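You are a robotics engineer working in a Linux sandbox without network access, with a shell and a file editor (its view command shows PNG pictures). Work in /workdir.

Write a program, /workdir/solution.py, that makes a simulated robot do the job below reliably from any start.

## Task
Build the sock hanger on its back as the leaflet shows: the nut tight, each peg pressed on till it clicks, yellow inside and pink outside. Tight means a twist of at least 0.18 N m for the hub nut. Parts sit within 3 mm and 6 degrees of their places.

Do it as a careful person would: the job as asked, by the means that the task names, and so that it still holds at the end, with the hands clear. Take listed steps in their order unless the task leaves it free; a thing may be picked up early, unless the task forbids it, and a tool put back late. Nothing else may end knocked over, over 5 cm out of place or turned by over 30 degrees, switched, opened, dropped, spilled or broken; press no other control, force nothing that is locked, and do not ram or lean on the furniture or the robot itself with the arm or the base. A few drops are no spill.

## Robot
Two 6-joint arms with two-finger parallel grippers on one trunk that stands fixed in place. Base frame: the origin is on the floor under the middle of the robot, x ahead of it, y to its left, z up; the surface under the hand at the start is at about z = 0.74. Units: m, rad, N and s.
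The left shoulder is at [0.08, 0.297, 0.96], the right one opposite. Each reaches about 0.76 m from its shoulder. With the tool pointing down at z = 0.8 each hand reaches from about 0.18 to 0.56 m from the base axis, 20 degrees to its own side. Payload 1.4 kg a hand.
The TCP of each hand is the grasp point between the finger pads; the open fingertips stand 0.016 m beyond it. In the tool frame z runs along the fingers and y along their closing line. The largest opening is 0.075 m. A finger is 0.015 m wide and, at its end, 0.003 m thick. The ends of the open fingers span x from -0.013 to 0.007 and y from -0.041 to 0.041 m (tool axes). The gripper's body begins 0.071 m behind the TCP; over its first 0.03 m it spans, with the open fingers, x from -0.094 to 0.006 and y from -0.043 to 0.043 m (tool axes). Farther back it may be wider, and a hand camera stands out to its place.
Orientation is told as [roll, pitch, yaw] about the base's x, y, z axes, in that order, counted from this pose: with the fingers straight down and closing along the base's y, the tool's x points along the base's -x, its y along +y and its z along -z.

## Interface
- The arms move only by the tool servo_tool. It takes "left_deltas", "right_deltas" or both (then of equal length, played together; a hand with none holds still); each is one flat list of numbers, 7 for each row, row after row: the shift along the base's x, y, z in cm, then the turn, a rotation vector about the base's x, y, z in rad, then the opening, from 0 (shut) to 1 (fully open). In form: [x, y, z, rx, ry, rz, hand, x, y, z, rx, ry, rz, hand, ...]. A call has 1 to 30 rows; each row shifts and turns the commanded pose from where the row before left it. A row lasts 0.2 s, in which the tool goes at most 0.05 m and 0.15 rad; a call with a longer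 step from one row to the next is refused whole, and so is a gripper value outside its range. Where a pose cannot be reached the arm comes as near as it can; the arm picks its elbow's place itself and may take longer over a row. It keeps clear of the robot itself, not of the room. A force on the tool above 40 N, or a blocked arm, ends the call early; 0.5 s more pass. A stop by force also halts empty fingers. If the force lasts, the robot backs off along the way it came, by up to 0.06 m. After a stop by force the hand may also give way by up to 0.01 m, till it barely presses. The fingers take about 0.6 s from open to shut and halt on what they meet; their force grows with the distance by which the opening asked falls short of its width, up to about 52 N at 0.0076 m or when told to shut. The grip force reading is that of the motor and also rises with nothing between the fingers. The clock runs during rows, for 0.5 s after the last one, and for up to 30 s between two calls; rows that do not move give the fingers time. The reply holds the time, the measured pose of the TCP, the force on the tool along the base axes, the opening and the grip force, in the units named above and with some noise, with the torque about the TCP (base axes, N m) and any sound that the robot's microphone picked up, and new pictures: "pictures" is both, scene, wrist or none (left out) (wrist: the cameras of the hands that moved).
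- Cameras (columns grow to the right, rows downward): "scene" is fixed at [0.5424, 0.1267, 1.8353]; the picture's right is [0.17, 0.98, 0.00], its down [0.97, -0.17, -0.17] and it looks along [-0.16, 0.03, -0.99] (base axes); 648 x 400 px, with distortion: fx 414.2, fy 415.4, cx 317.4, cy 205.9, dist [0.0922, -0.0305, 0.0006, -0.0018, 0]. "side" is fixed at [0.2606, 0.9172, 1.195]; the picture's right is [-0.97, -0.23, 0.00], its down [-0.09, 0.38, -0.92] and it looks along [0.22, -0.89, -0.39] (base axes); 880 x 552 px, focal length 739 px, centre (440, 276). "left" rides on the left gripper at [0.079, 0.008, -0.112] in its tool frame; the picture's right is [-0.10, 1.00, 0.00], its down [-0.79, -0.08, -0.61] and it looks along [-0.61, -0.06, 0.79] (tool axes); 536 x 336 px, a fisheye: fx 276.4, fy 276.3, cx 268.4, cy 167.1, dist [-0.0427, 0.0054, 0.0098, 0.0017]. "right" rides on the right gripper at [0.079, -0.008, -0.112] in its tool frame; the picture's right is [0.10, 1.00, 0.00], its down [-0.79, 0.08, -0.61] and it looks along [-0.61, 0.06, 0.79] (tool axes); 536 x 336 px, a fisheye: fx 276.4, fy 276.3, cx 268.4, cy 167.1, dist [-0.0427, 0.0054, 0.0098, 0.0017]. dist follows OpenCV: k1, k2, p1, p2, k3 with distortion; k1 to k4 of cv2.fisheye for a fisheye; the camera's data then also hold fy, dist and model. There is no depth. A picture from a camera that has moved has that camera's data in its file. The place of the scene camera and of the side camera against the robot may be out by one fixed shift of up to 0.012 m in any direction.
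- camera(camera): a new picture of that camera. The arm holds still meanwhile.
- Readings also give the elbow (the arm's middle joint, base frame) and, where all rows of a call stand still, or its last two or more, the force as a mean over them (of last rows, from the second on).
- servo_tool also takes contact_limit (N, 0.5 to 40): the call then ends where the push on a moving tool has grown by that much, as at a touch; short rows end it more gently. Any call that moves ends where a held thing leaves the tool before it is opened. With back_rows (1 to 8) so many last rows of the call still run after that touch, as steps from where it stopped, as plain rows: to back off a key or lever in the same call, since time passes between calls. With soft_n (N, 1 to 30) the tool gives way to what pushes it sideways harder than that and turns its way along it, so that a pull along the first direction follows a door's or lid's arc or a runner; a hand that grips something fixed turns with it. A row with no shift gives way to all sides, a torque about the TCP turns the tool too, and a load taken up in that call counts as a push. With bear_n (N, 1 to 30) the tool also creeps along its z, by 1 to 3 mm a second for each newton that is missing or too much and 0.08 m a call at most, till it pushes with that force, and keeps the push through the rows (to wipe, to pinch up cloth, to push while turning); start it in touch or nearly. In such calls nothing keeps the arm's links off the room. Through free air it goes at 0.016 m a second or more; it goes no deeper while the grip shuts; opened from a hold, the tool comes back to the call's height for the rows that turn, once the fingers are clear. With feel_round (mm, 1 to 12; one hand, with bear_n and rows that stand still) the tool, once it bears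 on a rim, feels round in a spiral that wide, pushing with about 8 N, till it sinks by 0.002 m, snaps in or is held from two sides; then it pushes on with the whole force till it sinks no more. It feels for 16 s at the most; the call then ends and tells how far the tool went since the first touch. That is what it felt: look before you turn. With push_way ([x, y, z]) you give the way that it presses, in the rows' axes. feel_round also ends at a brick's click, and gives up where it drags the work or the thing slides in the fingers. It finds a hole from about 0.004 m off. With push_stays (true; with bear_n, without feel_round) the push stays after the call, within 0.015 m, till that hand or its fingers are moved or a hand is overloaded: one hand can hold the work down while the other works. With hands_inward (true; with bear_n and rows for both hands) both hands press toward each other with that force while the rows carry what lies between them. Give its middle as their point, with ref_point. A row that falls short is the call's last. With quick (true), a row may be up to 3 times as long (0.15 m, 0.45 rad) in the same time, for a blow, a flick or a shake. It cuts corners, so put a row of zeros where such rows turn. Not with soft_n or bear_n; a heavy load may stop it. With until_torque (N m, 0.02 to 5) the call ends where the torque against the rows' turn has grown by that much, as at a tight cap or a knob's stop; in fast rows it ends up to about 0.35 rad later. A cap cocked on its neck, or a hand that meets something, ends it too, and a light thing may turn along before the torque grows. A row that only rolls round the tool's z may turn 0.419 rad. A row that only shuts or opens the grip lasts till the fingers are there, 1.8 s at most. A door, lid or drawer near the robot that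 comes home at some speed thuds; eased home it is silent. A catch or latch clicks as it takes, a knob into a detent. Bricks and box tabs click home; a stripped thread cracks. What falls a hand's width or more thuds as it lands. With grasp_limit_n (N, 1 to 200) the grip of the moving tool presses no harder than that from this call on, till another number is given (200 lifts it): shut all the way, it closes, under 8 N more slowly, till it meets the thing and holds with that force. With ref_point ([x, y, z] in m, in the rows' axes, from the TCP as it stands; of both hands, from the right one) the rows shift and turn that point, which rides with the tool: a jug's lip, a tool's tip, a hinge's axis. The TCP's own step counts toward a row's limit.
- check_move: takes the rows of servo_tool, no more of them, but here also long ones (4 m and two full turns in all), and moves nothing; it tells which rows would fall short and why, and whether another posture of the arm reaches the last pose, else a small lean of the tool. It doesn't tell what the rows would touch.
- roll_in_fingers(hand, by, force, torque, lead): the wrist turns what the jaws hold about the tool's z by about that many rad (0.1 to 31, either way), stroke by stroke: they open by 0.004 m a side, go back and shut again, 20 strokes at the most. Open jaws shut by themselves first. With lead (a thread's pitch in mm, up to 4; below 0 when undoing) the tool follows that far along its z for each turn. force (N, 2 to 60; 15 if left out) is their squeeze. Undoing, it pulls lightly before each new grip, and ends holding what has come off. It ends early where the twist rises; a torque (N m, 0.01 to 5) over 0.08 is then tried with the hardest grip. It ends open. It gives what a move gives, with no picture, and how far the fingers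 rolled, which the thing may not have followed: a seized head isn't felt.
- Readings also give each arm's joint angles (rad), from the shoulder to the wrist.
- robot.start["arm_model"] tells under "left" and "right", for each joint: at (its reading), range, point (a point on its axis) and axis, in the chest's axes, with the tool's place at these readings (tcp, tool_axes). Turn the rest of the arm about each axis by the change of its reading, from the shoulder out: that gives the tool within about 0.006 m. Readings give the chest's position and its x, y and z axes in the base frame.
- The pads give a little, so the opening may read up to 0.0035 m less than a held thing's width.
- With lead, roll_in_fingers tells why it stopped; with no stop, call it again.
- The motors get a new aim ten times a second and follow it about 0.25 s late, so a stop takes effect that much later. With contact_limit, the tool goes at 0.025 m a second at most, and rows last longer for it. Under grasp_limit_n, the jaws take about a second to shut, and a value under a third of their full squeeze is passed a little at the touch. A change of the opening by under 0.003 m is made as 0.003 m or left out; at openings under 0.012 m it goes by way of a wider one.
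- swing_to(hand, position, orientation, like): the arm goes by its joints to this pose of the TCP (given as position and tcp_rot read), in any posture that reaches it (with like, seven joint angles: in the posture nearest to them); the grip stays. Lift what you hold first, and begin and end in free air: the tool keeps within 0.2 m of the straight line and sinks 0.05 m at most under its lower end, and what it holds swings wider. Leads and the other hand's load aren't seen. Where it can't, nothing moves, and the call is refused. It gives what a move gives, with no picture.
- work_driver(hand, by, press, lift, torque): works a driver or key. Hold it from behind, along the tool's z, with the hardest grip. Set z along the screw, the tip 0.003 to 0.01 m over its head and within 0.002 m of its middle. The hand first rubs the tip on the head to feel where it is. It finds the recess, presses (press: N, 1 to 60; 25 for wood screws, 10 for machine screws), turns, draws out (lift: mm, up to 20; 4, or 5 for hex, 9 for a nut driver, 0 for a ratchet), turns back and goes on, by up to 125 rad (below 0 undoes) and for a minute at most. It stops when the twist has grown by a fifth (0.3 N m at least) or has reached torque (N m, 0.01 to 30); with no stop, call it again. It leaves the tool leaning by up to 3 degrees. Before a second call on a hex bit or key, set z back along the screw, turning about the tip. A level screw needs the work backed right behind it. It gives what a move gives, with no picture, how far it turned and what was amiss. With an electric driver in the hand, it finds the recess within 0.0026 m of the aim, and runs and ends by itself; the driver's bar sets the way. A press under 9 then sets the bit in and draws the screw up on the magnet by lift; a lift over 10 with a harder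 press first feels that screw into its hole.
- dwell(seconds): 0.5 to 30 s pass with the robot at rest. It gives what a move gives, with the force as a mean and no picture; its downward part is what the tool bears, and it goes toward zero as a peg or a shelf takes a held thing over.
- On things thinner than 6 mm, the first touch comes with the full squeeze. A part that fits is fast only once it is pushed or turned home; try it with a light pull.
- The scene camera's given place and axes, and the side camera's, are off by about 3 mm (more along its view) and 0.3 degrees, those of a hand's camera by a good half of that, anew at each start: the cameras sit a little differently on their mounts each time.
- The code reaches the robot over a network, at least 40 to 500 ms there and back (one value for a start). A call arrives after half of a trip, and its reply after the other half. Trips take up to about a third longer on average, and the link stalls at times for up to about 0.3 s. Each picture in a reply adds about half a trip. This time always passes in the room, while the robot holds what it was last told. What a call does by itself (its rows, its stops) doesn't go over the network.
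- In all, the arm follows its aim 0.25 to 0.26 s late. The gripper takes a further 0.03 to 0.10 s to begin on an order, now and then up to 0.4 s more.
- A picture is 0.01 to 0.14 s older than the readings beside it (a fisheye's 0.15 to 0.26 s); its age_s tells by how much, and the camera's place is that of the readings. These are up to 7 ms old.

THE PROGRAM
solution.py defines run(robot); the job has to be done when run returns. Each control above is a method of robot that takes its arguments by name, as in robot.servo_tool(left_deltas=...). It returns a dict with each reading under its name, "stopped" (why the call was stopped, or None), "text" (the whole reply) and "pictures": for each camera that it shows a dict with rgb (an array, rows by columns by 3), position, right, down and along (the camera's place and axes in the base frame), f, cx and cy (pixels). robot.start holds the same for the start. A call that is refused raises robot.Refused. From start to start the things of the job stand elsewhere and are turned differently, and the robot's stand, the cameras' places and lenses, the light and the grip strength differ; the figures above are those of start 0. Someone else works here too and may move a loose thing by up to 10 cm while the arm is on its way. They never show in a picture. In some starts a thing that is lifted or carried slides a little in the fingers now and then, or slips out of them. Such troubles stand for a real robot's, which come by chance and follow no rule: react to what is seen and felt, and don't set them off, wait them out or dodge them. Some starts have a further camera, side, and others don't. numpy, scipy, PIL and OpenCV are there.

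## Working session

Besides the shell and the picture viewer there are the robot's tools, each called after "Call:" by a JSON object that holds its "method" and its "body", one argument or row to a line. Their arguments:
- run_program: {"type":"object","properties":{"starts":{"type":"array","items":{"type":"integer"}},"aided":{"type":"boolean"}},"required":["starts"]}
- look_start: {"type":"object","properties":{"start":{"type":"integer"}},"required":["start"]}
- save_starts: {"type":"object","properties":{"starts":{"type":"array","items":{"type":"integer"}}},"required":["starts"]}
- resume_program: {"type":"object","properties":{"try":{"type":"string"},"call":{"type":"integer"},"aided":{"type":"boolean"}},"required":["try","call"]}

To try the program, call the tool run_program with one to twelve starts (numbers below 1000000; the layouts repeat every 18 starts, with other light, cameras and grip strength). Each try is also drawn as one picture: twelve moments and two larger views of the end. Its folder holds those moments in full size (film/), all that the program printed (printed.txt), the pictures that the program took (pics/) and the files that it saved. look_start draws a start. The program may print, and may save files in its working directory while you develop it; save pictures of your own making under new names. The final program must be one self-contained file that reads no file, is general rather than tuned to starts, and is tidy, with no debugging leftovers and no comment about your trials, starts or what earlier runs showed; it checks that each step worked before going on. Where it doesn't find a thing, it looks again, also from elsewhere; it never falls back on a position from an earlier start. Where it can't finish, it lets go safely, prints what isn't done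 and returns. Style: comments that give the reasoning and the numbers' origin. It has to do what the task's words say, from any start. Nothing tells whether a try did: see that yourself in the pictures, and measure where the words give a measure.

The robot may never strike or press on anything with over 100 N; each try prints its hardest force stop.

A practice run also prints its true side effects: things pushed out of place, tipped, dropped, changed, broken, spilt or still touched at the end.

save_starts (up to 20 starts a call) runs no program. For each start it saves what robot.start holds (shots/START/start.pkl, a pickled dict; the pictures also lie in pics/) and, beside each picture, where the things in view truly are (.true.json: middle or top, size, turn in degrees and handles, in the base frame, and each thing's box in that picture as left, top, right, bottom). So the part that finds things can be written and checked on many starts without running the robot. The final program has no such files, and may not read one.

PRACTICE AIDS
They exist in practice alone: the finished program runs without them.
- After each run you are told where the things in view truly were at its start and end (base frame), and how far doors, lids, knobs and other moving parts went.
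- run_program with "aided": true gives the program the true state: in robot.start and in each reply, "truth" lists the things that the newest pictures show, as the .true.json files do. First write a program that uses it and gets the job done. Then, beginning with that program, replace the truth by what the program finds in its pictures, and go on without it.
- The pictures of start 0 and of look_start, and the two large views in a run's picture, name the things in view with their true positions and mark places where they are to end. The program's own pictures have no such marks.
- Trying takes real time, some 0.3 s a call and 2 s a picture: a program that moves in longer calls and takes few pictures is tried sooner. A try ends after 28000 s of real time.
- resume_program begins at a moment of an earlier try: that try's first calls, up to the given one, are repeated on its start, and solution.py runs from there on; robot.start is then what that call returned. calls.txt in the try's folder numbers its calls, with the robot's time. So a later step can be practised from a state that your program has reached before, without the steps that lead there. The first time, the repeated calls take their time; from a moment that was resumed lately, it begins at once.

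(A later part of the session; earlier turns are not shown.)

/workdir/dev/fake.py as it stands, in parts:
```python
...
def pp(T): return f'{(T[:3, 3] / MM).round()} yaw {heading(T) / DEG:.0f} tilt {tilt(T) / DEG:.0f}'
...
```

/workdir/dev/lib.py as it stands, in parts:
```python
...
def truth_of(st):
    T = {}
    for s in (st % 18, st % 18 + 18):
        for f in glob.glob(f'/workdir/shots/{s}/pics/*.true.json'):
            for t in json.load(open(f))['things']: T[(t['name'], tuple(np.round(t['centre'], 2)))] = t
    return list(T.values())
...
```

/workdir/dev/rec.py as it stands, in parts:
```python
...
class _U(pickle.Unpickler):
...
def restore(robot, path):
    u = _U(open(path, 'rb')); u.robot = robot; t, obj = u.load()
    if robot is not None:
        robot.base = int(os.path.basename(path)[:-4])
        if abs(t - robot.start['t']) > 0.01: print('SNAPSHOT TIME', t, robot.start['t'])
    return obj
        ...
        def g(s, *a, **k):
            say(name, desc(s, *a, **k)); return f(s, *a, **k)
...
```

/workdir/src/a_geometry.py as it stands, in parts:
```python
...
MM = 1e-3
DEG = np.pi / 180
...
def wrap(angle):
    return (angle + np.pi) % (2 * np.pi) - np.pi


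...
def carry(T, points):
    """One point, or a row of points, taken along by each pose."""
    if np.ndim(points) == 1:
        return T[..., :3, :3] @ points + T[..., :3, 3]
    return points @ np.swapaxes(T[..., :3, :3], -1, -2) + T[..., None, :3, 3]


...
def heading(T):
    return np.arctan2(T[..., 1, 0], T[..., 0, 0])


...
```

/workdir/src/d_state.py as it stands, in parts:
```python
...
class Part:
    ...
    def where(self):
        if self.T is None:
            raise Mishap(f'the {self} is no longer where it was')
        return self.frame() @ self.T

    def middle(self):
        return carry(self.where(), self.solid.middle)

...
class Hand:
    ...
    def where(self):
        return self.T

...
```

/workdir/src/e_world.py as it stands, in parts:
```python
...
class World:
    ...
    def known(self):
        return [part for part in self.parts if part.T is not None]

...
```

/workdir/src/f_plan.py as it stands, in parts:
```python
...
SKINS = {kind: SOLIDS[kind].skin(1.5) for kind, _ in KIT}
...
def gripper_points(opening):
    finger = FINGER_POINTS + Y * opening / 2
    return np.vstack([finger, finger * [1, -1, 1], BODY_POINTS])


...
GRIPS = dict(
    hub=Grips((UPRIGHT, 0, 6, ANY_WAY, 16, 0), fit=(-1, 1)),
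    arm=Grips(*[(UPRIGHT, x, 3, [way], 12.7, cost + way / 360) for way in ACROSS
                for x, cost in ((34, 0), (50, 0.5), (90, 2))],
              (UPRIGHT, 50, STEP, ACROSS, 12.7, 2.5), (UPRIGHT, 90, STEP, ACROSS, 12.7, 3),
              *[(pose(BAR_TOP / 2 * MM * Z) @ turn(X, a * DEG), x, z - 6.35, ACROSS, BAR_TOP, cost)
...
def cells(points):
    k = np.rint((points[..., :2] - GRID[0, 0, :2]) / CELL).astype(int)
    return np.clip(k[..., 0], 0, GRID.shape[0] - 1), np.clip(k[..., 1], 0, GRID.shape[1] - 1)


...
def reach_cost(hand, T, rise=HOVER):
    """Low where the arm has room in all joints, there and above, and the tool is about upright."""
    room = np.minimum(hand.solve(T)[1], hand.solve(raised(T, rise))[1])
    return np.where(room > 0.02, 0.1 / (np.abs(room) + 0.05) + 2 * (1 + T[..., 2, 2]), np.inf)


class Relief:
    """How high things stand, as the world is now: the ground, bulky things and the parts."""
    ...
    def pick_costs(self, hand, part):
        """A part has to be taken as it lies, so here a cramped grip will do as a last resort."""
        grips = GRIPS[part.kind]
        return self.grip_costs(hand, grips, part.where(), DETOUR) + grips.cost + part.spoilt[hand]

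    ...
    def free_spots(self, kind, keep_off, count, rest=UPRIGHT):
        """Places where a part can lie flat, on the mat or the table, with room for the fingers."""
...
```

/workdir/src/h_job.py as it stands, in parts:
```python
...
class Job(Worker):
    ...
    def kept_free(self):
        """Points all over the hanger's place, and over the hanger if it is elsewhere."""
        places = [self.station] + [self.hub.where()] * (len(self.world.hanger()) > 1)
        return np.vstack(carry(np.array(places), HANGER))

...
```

View /workdir/runs/032_start126/film.png

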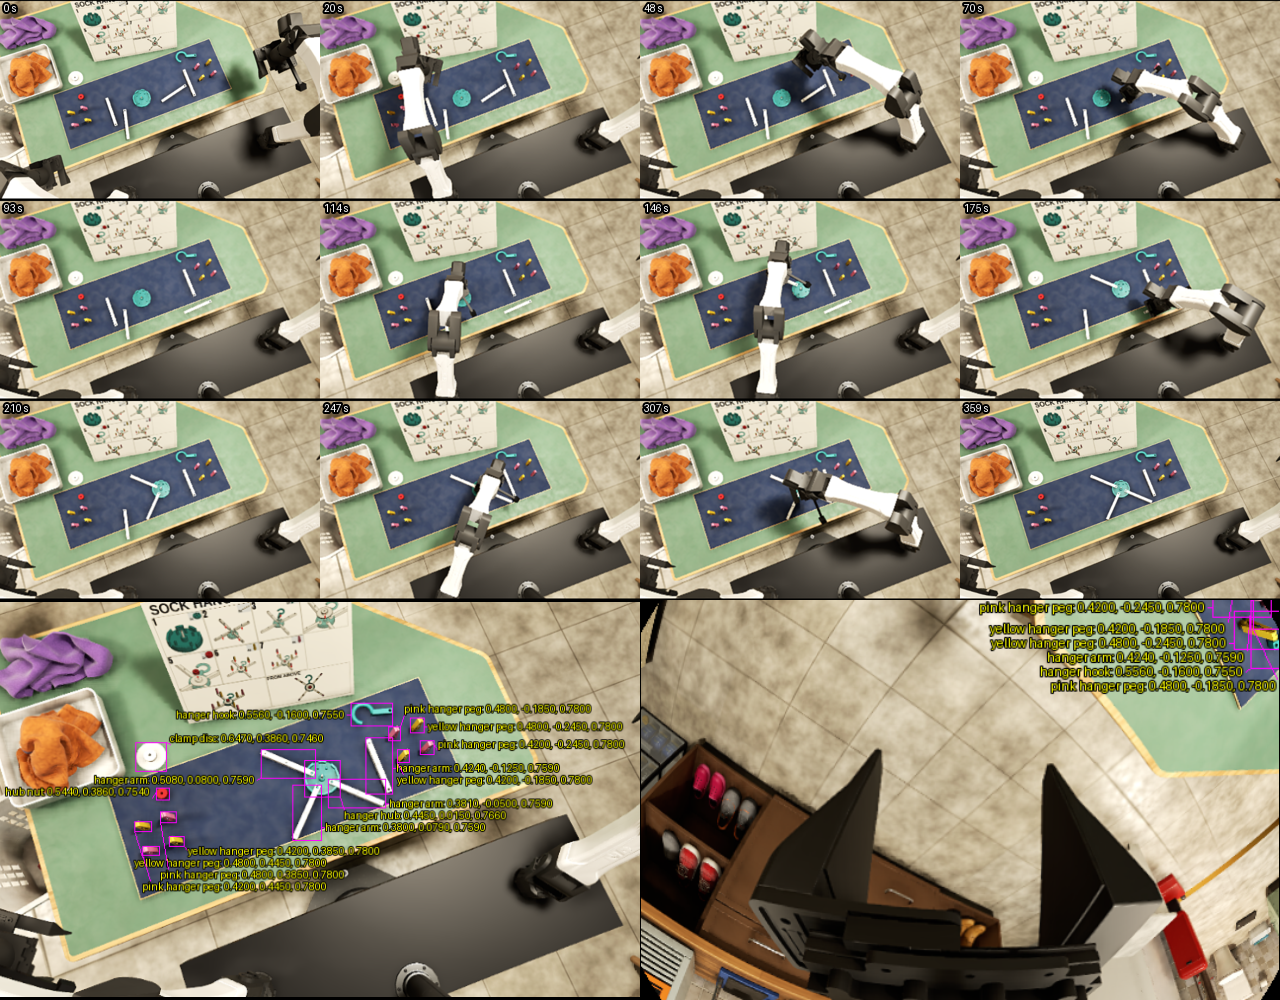

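```bash
cd /workdir/dev; grep "take" ../runs/031_start108/trace.txt | cut -c1-170 | head -14; grep "take" ../runs/031_start111/trace.txt | cut -c1-170 | head -9; cat > z.py <<'EOF'
from fake import *
def show(w, name, part=None, Ts=()):
    r = Relief(w, part)
    im = cv2.applyColorMap(np.uint8(np.clip((np.maximum(r.things, r.ground) - 0.735) / 0.15, 0, 1) * 255), cv2.COLORMAP_JET)
    im[~w.bare] = im[~w.bare] * 0.7
    if part:
        im[cells(carry(part.where(), SKINS[part.kind]))] = 255
    for T in Ts:
        P = carry(T, gripper_points(0.0267)); i, j = cells(P); bad = P[:, 2] < r.zones[0][i, j] - MM
        im[i[bad], j[bad]] = (255, 0, 255)
    im = im[50:420, 100:650][::-1, ::-1]
    cv2.imwrite(name, cv2.resize(im, None, fx=2, fy=2, interpolation=cv2.INTER_NEAREST))
if __name__ == '__main__':
  for run, snap, kind, out in (('032_start126', 132, 'hook', 1), ('032_start129', 149, 'arm', 2)):
    job = restore(None, f'/workdir/runs/{run}/snap/{snap}.pkl')
    w = job.world
    part = [p for p in w.known() if p.kind == kind and p.carrier is None][0]
    r = Relief(w, part); g = GRIPS[kind]; print(part, pp(part.where()))
    Ts = []
    for h in w.hands:
        c = r.pick_costs(h, part); rc = reach_cost(h, part.where() @ g.T)
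        print(h.name, 'reachable', np.isfinite(rc).sum(), 'free', np.isfinite(c).sum())
        for k in np.argsort(np.minimum(c, 50) + rc)[:8]:
            if np.isfinite(rc[k]):
                print('  ', k, round(c[k], 2), round(rc[k], 2), pp(part.where() @ g.T[k]), 'unfit', g.unfit[k]); Ts.append(part.where() @ g.T[k])
    print('spots', len(r.free_spots(kind, job.kept_free(), 70)))
    show(w, f'/workdir/v/m{out}.png', part, Ts[:3])
EOF
python z.py; cp z.py relief_show.py
```

```text
[22 t55] take white arm right cost 0.7 at [ 415.82 -103.63  746.97] yaw 103 tilt 0 lean 0 w 13 to [ 292.54 -140.32  740.  ] yaw 85 tilt 0
[40 t94] take teal hub left cost 0.3 at [433.28 113.03 746.98] yaw -5 tilt 0 lean 9 w 16 to [444.73  33.88 747.  ] yaw 0 tilt 0
[59 t129] take white arm left cost 0.8 at [356.96 270.14 747.02] yaw 0 tilt 0 lean 9 w 13 to [462.28  55.35 747.  ] yaw 45 tilt 0
[61 t132] take white arm left cost 0.8 at [442.02 247.36 747.  ] yaw 0 tilt 0 lean 9 w 13 to [462.32  55.21 747.  ] yaw 45 tilt 0
[92 t175] take white arm left cost 1.3 at [403.33 209.33 746.88] yaw 167 tilt 0 lean 9 w 13 to [425.57  55.78 746.99] yaw 135 tilt 0
[117 t209] take white arm left cost 1.4 at [ 292.9  -140.61  740.  ] yaw 85 tilt 0 lean 9 w 13 to [425.37  16.23 747.  ] yaw -135 tilt 0
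[139 t243] take white arm left cost 1.5 at [ 359.08 -130.81  746.93] yaw 0 tilt 0 lean 26 w 13 to [463.27  15.7  746.97] yaw -45 tilt 0
[169 t291] take teal hook right cost 2.0 at [ 542.3  -208.32  746.91] yaw 73 tilt 0 lean 26 w 13 to [471.94  35.3  746.94] yaw -0 tilt 0
[195 t336] take white disc left cost 1.7 at [643.03 384.2  740.97] yaw 0 tilt 1 lean 26 w 29 to [444.79  35.   763.48] yaw -60 tilt 0
[233 t381] take red nut left cost 1.1 at [540.36 381.81 746.99] yaw 0 tilt 0 lean 17 w 26 to [445.58  34.55 776.46] yaw -60 tilt 0
[499 t868] take yellow peg left cost 0.3 at [417.55 381.31 747.06] yaw 87 tilt 1 lean 9 w 11 to [382.26  91.03 762.76] yaw -40 tilt 0
[531 t914] take yellow peg right cost 0.4 at [ 419.95 -191.25  747.14] yaw 93 tilt 0 lean 9 w 11 to [396.61 -44.04 762.78] yaw 50 tilt 0
[583 t985] take yellow peg left cost 0.4 at [477.15 441.42 747.03] yaw 88 tilt 1 lean 17 w 14 to [517.36 104.08 762.84] yaw 50 tilt 0
[618 t1034] take red nut left cost -9.8 at [457.82  30.27 776.03] yaw -53 tilt 0 lean 9 w 26 to [444.69  33.72 776.26] yaw -150 tilt 0
[22 t61] take teal hub left cost 0.3 at [251.91  28.57 746.97] yaw 147 tilt 0 lean 9 w 16 to [342.77  16.34 747.  ] yaw -0 tilt 0
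[43 t110] take white arm left cost 0.8 at [255.92 221.61 747.  ] yaw 0 tilt 0 lean 0 w 13 to [360.33  30.68 747.  ] yaw 45 tilt 0
[69 t156] take white arm right cost 0.8 at [ 256.05 -228.53  747.  ] yaw -0 tilt 0 lean 0 w 13 to [360.93  -8.45 747.01] yaw -45 tilt 0
[93 t192] take white arm left cost 1.0 at [256.38 172.21 746.9 ] yaw -0 tilt 0 lean 9 w 13 to [323.13  -8.3  747.02] yaw -135 tilt 0
[121 t236] take white arm right cost 1.1 at [ 224.09 -200.81  747.  ] yaw 26 tilt 0 lean 9 w 13 to [323.05  29.92 747.02] yaw 136 tilt 0
[161 t298] take teal hook right cost 1.0 at [ 391.81 -175.8   746.95] yaw 17 tilt 0 lean 9 w 13 to [369.68  11.22 746.97] yaw 1 tilt 0
[190 t342] take white disc left cost 1.1 at [451.36 212.11 746.99] yaw 1 tilt 0 lean 9 w 29 to [342.98  10.46 763.56] yaw 160 tilt 0
[217 t383] take red nut left cost 1.0 at [306.45 425.5  738.5 ] yaw 0 tilt 1 lean 0 w 26 to [342.31   9.71 776.55] yaw -40 tilt 0
[474 t848] take yellow peg left cost 0.3 at [376.8  343.18 747.02] yaw 88 tilt 0 lean 9 w 11 to [273.78  74.74 762.99] yaw -45 tilt 0
teal hook [ 545. -204.  747.] yaw 73 tilt 0
left reachable 2 free 0
   105 inf 0.95 [ 560. -113.  764.] yaw 163 tilt 128 unfit inf
   79 inf 1.15 [ 580. -118.  764.] yaw 118 tilt 128 unfit inf
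right reachable 41 free 23
   3 0.39 0.39 [ 551. -183.  770.] yaw -107 tilt 154 unfit 0.0
   4 0.46 0.46 [ 552. -180.  770.] yaw -107 tilt 163 unfit 0.0
   2 0.48 0.48 [ 551. -185.  770.] yaw -107 tilt 146 unfit inf
   1 0.65 0.65 [ 550. -186.  769.] yaw -107 tilt 137 unfit inf
   0 1.59 0.89 [ 550. -188.  768.] yaw -107 tilt 128 unfit inf
   19 1.94 0.74 [ 554. -176.  769.] yaw 73 tilt 180 unfit 0.0
   32 2.39 0.39 [ 551. -183.  772.] yaw -107 tilt 154 unfit 0.0
   34 2.47 0.47 [ 552. -180.  772.] yaw -107 tilt 163 unfit 0.0
spots 15
white arm [259. 264. 747.] yaw -5 tilt 0
left reachable 86 free 0
   32 inf 0.11 [349. 257. 766.] yaw 175 tilt 180 unfit 0.0
   116 inf 0.11 [349. 257. 771.] yaw 175 tilt 180 unfit 0.0
   90 inf 0.12 [309. 260. 771.] yaw 175 tilt 180 unfit 0.0
   19 inf 0.12 [309. 260. 766.] yaw 175 tilt 180 unfit 0.0
   6 inf 0.13 [293. 261. 766.] yaw 175 tilt 180 unfit 0.0
   114 inf 0.14 [346. 257. 772.] yaw 175 tilt 171 unfit 0.0
   31 inf 0.14 [346. 257. 767.] yaw 175 tilt 171 unfit 0.0
   7 inf 0.15 [295. 261. 767.] yaw 175 tilt 171 unfit 0.0
right reachable 72 free 0
   196 inf 2.25 [356. 240. 755.] yaw -176 tilt 90 unfit 0.0
   222 inf 2.26 [356. 237. 755.] yaw -176 tilt 90 unfit 0.0
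   146 inf 2.26 [312. 244. 755.] yaw -168 tilt 90 unfit 0.0
   207 inf 2.26 [341. 243. 755.] yaw -56 tilt 90 unfit 0.0
   172 inf 2.27 [312. 241. 755.] yaw -168 tilt 90 unfit 0.0
   233 inf 2.28 [341. 240. 755.] yaw -56 tilt 90 unfit 0.0
   155 inf 2.28 [295. 247. 755.] yaw -56 tilt 90 unfit 0.0
   181 inf 2.29 [295. 244. 755.] yaw -56 tilt 90 unfit 0.0
spots 70
```

View /workdir/v/m1.png

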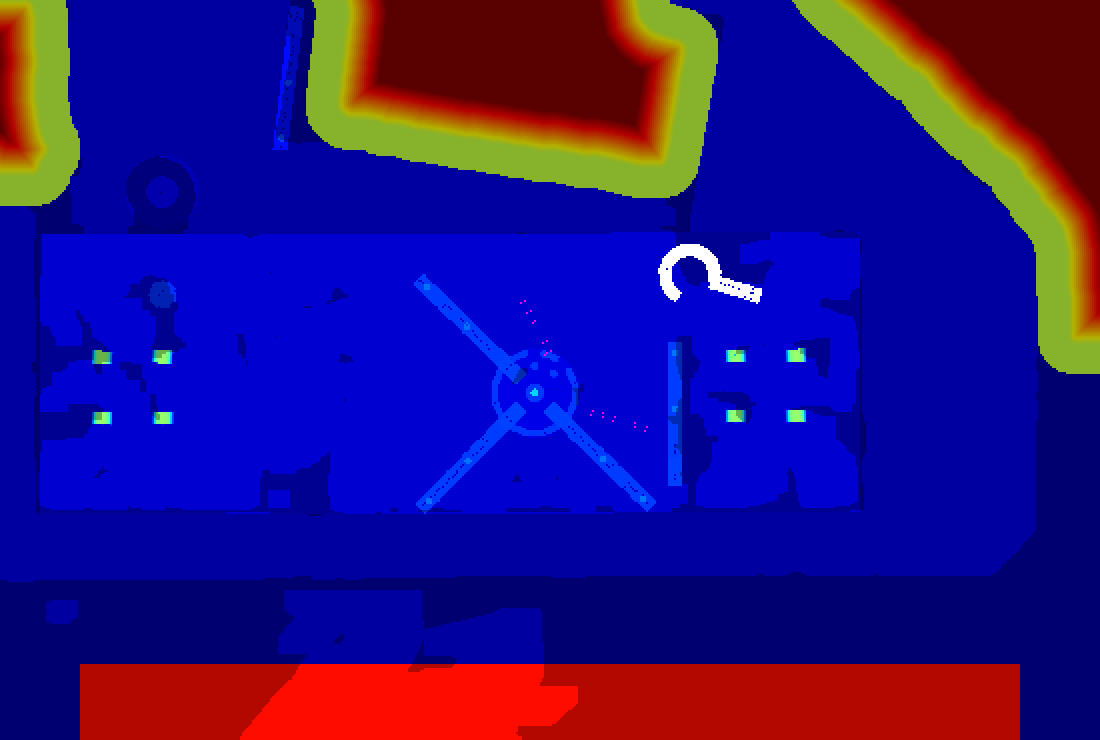

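```bash
cd /workdir/dev; cat > z.py <<'EOF'
from fake import *
import re
for d in sorted(glob.glob('/workdir/runs/03[12]_start*')):
    st = int(d.split('start')[1]); T = truth_of(st)
    snaps = sorted(int(f[:-4]) for f in os.listdir(d + '/snap'))
    prev = None; out = []
    for k in snaps:
        try: job = restore(None, f'{d}/snap/{k}.pkl')
        except Exception as e: print(e); break
        w = job.world
        now = {i: (str(p), p.middle(), heading(p.T)) for i, p in enumerate(w.parts) if p.T is not None and p.carrier is None}
        if prev:
            moved = w.parts.index(job.plan.part) if job.plan else -1
            for i in now:
                if i in prev and np.linalg.norm(now[i][1] - prev[i][1]) > 0.012:
                    if i == moved and job.plan and np.linalg.norm(carry(job.plan.target, w.parts[i].solid.middle) - now[i][1]) < 0.015: continue
                    out.append(f'{k}:{now[i][0]} {(prev[i][1][:2]/MM).round()}->{((now[i][1]-prev[i][1])[:2]/MM).round()} {wrap(now[i][2]-prev[i][2])/DEG:.0f}')
            for i in prev:
                if w.parts[i].T is None: out.append(f'{k}:lost {prev[i][0]} {(prev[i][1][:2]/MM).round()}')
            for i in now:
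                if i not in prev: out.append(f'{k}:new {now[i][0]} {(now[i][1][:2]/MM).round()}')
        prev = now
    print(d[14:], st % 18, out)
EOF
python z.py
```

```text
031_start108 0 ['61:white arm [421. 271.]->[ 85. -23.] -0', '635:teal hub [458.  30.]->[-14.   4.] -97']
031_start109 1 ['91:lost pink peg [ 426. -458.]', '133:new pink peg [ 426. -457.]', '647:teal hub [461. -81.]->[-10.  -9.] 79']
031_start111 3 []
031_start112 4 []
031_start114 6 ['88:yellow peg [ 379. -239.]->[ -8. -24.] 90', '146:yellow peg [ 371. -263.]->[35. 10.] -36', '181:yellow peg [ 406. -253.]->[-29.  17.] 38', '408:teal hub [403.   4.]->[15. 17.] 6']
031_start115 7 ['94:pink peg [485. 177.]->[ 1. 23.] -97', '102:pink peg [486. 200.]->[ -3. -24.] 1']
031_start117 9 ['43:white arm [330. 190.]->[ 12. -69.] 12']
031_start120 12 ['131:lost teal hook [ 552. -197.]', '157:new teal hook [ 568. -296.]', '225:teal hook [ 568. -297.]->[-17.  44.] 17']
031_start121 13 ['38:yellow peg [ 325. -385.]->[  6. -37.] 102', '70:yellow peg [ 331. -422.]->[-11.  10.] -14', '94:yellow peg [ 321. -413.]->[ 3. 27.] -174', '135:lost white arm [ 185. -415.]', '552:lost yellow peg [ 384. -446.]', '587:new yellow peg [ 384. -446.]', '738:lost pink peg [ 383. -385.]', '777:new pink peg [ 424. -404.]']
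031_start122 14 ['38:lost red nut [513. 250.]', '64:yellow peg [ 369. -337.]->[ -4. -22.] 96', '64:new red nut [511. 250.]', '86:yellow peg [ 364. -359.]->[ 1. 22.] 3']
031_start124 16 []
031_start125 17 []
032_start126 0 ['55:yellow peg [424. 386.]->[ 6. 27.] 69', '76:yellow peg [431. 413.]->[-10. -27.] 15']
032_start128 2 ['132:new red nut [538. 379.]']
032_start129 3 ['39:new pink peg [386. 290.]', '43:lost white arm [329. 229.]', '117:lost white arm [ 610. -132.]', '149:new white arm [323. 259.]']
032_start130 4 ['34:lost teal hub [567. -63.]', '60:new teal hub [501.  94.]']
032_start131 5 ['188:yellow peg [ 481. -294.]->[  4. -20.] 103', '233:lost yellow peg [ 485. -315.]', '270:new yellow peg [ 479. -293.]', '515:teal hub [509.  92.]->[16. -3.] 1', '681:teal hub [528.  87.]->[-24.   8.] -97']
032_start134 8 ['450:teal hub [451. -72.]->[11.  7.] 1', '592:teal hub [462. -63.]->[-12.  -8.] 86']
032_start135 9 []
032_start136 10 []
032_start137 11 []
032_start138 12 ['88:yellow peg [ 471. -298.]->[   7. -124.] -177', '490:teal hub [438. -34.]->[10.  7.] -1', '580:yellow peg [ 478. -423.]->[ 17. 117.] 151', '816:teal hub [452. -28.]->[-19.  -5.] -91']
032_start139 13 ['42:white arm [250. 144.]->[-28. -10.] -2', '42:yellow peg [ 320. -387.]->[  5. -35.] -98', '42:new yellow peg [376. 246.]', '92:yellow peg [ 324. -422.]->[-8. 36.] 172', '699:lost yellow peg [376. 246.]', '717:new yellow peg [434. 132.]', '729:yellow peg [434. 132.]->[ 5. 15.] 0']
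032_start141 15 []
```

```bash
cd /workdir/dev; sed -n 175,427p ../src/e_world.py
```

```text
        """The cells with some bare ground near them."""
        return cv2.blur(np.float32(self.bare), (31, 31)) > 0.6

    def align(self, view, hand):
        """Sets a hand's camera right on the mat's outline, which can't be mistaken.

        Returns False if the outline is elsewhere, as when the arm has not yet come to rest.
        """
        view.T, before = hand.camera(view), self.state.P
        for _ in range(2):  # the second time from close by, where the model is linear
            self.state.P = before
            fit = self._fit(view, hand, self.mat)
            if fit.support > 0.3:
                self._learn(view, hand, self.mat, fit)
        return fit.seen < 0.25 or fit.support > 0.2

    def see(self, view, hand):
        """Takes in an aligned picture from a hand's camera. Returns the known parts' fits to it."""
        self._regain(view, hand)
        fits = self._follow(view, hand)
        self._discover(view, hand, fits)
        self.note_bare_ground(view)
        return fits

    @staticmethod
    def _gripper(hand):
        return [(solid, hand.T @ pose([0, side * hand.width / 2, 0]))
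                for side, solid in FINGERS.items()] + [(PALM, hand.T)]

    def blockers(self, view, hand, T, part):
        """The solids that may hide some of a part at that pose."""
        found = self._gripper(hand)
        if part.kind == 'peg' and part.carrier is hand:
            found.append((SHADE, T))
        sight = carry(T, part.solid.middle) - view.T[:3, 3]
        for other in self.known():
            aside = np.linalg.norm(np.cross(other.middle() - view.T[:3, 3], unit(sight)))
            if other is not part and aside < other.solid.radius + part.solid.radius:
                found.append((other.solid, other.where()))
        return found

    def _relative(self, view, hand, part):
        at = part.middle()
        return part.jacobian(at) - hand.jacobian(at, view)

    def _model_error(self, view, part):
        """No single picture is believed more closely than to half a pixel."""
        if part is self.mat:
            return self.MAT_ERROR
        sight, axes = part.middle() - view.T[:3, 3], twist_axes(part.where()[:3, :3])
        blur = 0.5 * np.linalg.norm(sight) / view.f[0]
        error = axes @ np.diag(np.r_[blur, blur, blur, blur / part.solid.levers] ** 2) @ axes.T
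        if part.holder():  # off the ground only its size tells how far away it is
            error[:3, :3] += np.outer(sight, sight) * (blur / part.solid.levers.min()) ** 2
        return error

    def _fit(self, view, hand, part):
        T, covariance = part.where(), self.state.covariance(self._relative(view, hand, part))
        return Fit(view, part.solid, part.colour, T, covariance + self._model_error(view, part),
                   self.blockers(view, hand, T, part))

    def _learn(self, view, hand, part, fit):
        error = self._model_error(view, part) * max(1, 0.7 / max(fit.support, 0.1)) ** 4
        # Neighbouring edge points err alike, so only about every sixth tells something new.
        soften = np.linalg.inv(6 * np.eye(6) + fit.information @ error)
        self.state.correct(self._relative(view, hand, part),
                           soften @ fit.information, soften @ fit.pull)
        view.T = hand.camera(view)

    def _regain(self, view, hand):
        """Finds the hanger by its colours if it has slid or turned too far for the edge fits."""
        parts, hub = self.hanger(), self.hub
        if len(parts) < 2 or hub.carrier or view.distance(hub.middle()) > self.FARTHEST:
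            return
        points = [carry(inverse(hub.T) @ part.where(), TOPS[part.kind]) for part in parts]
        hidden = np.zeros(view.size[::-1], np.uint8)
        for solid, T in self._gripper(hand) + [(part.solid, part.where()) for part in self.known()
                                               if part.carrier is hand]:
            view.silhouette(solid, T, hidden)
        shown = view.shows(view.pixels) & (hidden == 0)
        # White that has no ground near it is the leaflet.
        scale = view.distance(hub.middle()) / view.f[0]
        near_ground = distance_to(view.colours['ground'] > 0.5) * scale < 0.02
        maps = {colour: cv2.GaussianBlur(
            shown * (near_ground * view.colours[colour] - view.colours['ground']), (0, 0), 2)
            for colour in {part.colour for part in parts}}

        def scores(T):
            return sum(look_up(maps[part.colour], view.project(carry(T, own))).sum(-1)
                       for part, own in zip(parts, points))

        in_view = look_up(np.float32(shown), view.project(carry(hub.T, np.vstack(points))))
        if in_view.mean() < 0.35 or scores(hub.T) > 0.5 * in_view.sum():
            return
        best = hub.T
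        for size, trials in zip((25, 25, 10, 4, 1.5), scattered(5, 800, 3)):  # in mm and degrees
            T = best @ pose(size * trials * [MM, MM, 0]) @ turn(Z, size * trials[:, 2] * DEG)
            best = T[scores(T).argmax()]
        if scores(best) > scores(hub.T) + 0.2 * in_view.sum():
            before = hub.T, self.state.P.copy()
            hub.T = best
            self.lay(hub, 0, 0)
            self.jolt(2.5, 2.5)
            fits = [self._fit(view, hand, part) for part in parts]
            votes = [fit.good for fit in fits if fit.seen > 0.4]
            if sum(votes) <= len(votes) / 2:  # the edges have to bear it out
                hub.T, self.state.P = before

    def _follow(self, view, hand):
        """Fits the known parts, the best seen first."""
        fits = {}

        def merit(part):
            shown = view.shows(view.project(carry(part.where(), TOPS[part.kind]))).mean()
            return shown ** 3 * min(part.solid.radius, 0.04) / view.distance(part.middle()) ** 2

        for part in sorted(self.known(), key=merit, reverse=True):
            distance = view.distance(part.middle())
            if distance > self.FARTHEST:
                continue
            fit = self._fit(view, hand, part)
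            if part.carrier is hand:
                fit = self._allow_for_slide(view, hand, part, fit)
            loose = part.carrier is None and not any(other.carrier is part for other in self.parts)
            if loose and fit.seen > 0.7:
                # Look-alike poses are weighed anew when the view is better or the fit is poor.
                if fit.seen / distance > 1.1 * part.clearest or fit.flawed or not fit.good:
                    fit = self._review(view, hand, part, fit)
            fits[part] = fit
            if fit.good:
                self._learn(view, hand, part, fit)
            elif fit.seen > 0.6 and fit.support < 0.25 and loose:
                self.forget(part)
        return fits

    def _allow_for_slide(self, view, hand, part, fit):
        """Takes a held part to have slid between the pads if that fits the picture better."""
        before = self.state.P.copy()
        down = np.r_[hand.T[2, :3] * [1, 0, 1], 0, 0, 0] * 4 * MM  # its weight draws it this way
        part.loosen(spread([1.5, 0.1, 1.5], [0.2, 6, 0.2]) + np.outer(down, down), np.zeros(3))
        slid = self._fit(view, hand, part)
        if slid.score > max(fit.score, 0) * 1.1 + 6 and slid.twist[2] < 1.5 * MM:  # not upward
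            return slid
        self.state.P = before
        return fit

    def _review(self, view, hand, part, fit):
        blob = (view.silhouette(part.solid, fit.T) > 0) & (view.colours[part.colour] > 0.5)
        found = blob.sum() > 30 and self._identify(
            view, hand, [part], blob, self._explained(view, hand, part))
        if found and found[1].score > fit.score + 3:
            if difference(part.solid, found[1].T, fit.T) > 2.5 * MM:
                return self._adopt(view, hand, *found)
        if fit.good:
            part.clearest = fit.seen / view.distance(part.middle()) * (0.7 if fit.flawed else 1)
        return fit

    def _explained(self, view, hand, but=None):
        """The pixels that show the gripper, a known part or nothing."""
        mask = np.zeros(view.size[::-1], np.uint8)
        for solid, T in self._gripper(hand):
            view.silhouette(solid, T, mask)
        for part in self.known():
            if part is not but:
                view.silhouette(part.solid, part.where(), mask)
        return (distance_to(mask > 0) < 2.5) | ~view.shows(view.pixels)

    def _discover(self, view, hand, fits):
        """Looks for the parts that are not known, blob by blob, the largest first."""
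        def wanted():
            return {part.sort: part for part in self.parts[::-1] if part.T is None
                    and (part.sort in self.missing() or not self.surveyed)}.values()

        if not wanted():
            return
        distance = view.distance(view.at_height(view.pixels, MAT_TOP))
        near = (distance < self.FARTHEST) & (view.T[2, 3] - MAT_TOP > 0.5 * distance)
        scale = distance / view.f[0]
        while missing := wanted():
            hidden = self._explained(view, hand)
            # No part is wider than 9 cm; what covers more is the leaflet, the basket or the floor.
            bulky = distance_to((view.colours['ground'] > 0.5) | hidden) * scale > 0.055
            usable = near & ~hidden & (distance_to(bulky) * scale > 0.055)
            blobs = [(colour, blob) for colour in sorted({part.colour for part in missing})
                     for blob in view.blobs(colour, usable) if (scale[blob] ** 2).sum() > 120e-6]
            for colour, blob in sorted(blobs, key=lambda entry: -entry[1].sum()):
                parts = [part for part in missing if part.colour == colour]
                found = self._identify(view, hand, parts, blob, hidden)
                if found:
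                    fits[found[0]] = self._adopt(view, hand, *found)
                    self._learn(view, hand, found[0], fits[found[0]])
                    break
                near &= ~blob
            else:
                return

    def _shapes(self, part, spot):
        """The ways in which the part may lie there, about its middle."""
        shapes = [turn(Z, headings) @ rest for rest, headings in RESTS[part.kind]]
        if part.kind == 'nut' and abs(self.off_mat(spot)) < 0.02:  # it may lean on the mat's edge
            inside = carry(inverse(self.mat.T), spot)[:2]
            k = np.argmax(np.abs(inside) - MAT_HALF)
            edge = np.cross(Z, self.mat.T[:3, k] * np.sign(inside[k]))
            shapes.append(turn(edge, np.array([20, 40]) * DEG))
        return np.vstack(shapes) @ pose(-part.solid.middle)

    def _guesses(self, view, part, blob, hidden):
        """Poses of a part on a blob of its colour, each with how well the outlines agree."""
        solid, centre = part.solid, np.argwhere(blob).mean(0)[::-1]
        spot = view.at_height(centre, MAT_TOP + 8 * MM)
        reach = int(1.3 * solid.radius / view.distance(spot) * view.f[0]) + 6
        x, y, w, h = cv2.boundingRect(np.uint8(blob))
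        evidence = np.pad((2 * view.colours[part.colour] - 1) * ~hidden, reach)
        evidence = evidence[y:y + h + 2 * reach, x:x + w + 2 * reach]
        for shape in self._shapes(part, spot):
            z = carry(self.set_down(solid, pose(spot) @ shape), solid.middle)[2]
            inside = view.silhouette(solid, pose(view.at_height(centre, z)) @ shape,
                                     np.zeros((2 * reach + 1,) * 2, np.uint8), centre - reach)
            around = cv2.dilate(inside, np.ones((9, 9))) - cv2.dilate(inside, np.ones((3, 3)))
            template = np.float32(inside / inside.sum() - around / max(1, around.sum())) / 2
            _, best, _, shift = cv2.minMaxLoc(cv2.matchTemplate(evidence, template, cv2.TM_CCORR))
            T = pose(view.at_height(np.add(shift, (x, y)), z)) @ shape
            yield best, part, self.set_down(solid, T)

    def _identify(self, view, hand, parts, blob, hidden):
        """Which of these parts the blob is, and how it lies: (part, fit) or None."""
        guesses = [guess for part in parts for guess in self._guesses(view, part, blob, hidden)]
        least = max(0.4, max(guess[0] for guess in guesses) - 0.12)
        found = []
        for score, part, T in guesses:
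            if score > least:
                doubt = self.doubt(part, T, 3, 5) + spread(1, 0.4)
                if part.kind == 'arm':  # the template says little about where it is lengthwise
                    doubt[:3, :3] += np.outer(T[:3, 0], T[:3, 0]) * 0.012 ** 2
                blockers = self.blockers(view, hand, T, part)
                fit = Fit(view, part.solid, part.colour, T, doubt, blockers)
                if fit.support > 0.47 and fit.seen > 0.7:
                    # A part has mat or table round it; the basket's rim and the leaflet don't.
                    # Only a very close fit may do with less, as beside the table's rim.
                    around = fit.edges.across(np.array([6.]), fit.edges.outline)
                    ground, unseen = (look_up(np.float32(image), around) > 0.4
                                      for image in (view.colours['ground'], hidden))
                    taken = hidden[view.silhouette(part.solid, fit.T) > 0].mean()
                    ringed = (ground | unseen).mean() > 0.72 or fit.support > 0.68
                    if ground.mean() > 0.52 and ringed and taken < 0.4:
                        found.append((part, fit))
        return max(found, key=lambda entry: entry[1].score, default=None)

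    def _adopt(self, view, hand, part, fit):
        part.T = fit.T
        self.lay(part, 4, 5)
        part.clearest = fit.seen / view.distance(part.middle())
        return self._fit(view, hand, part)
```

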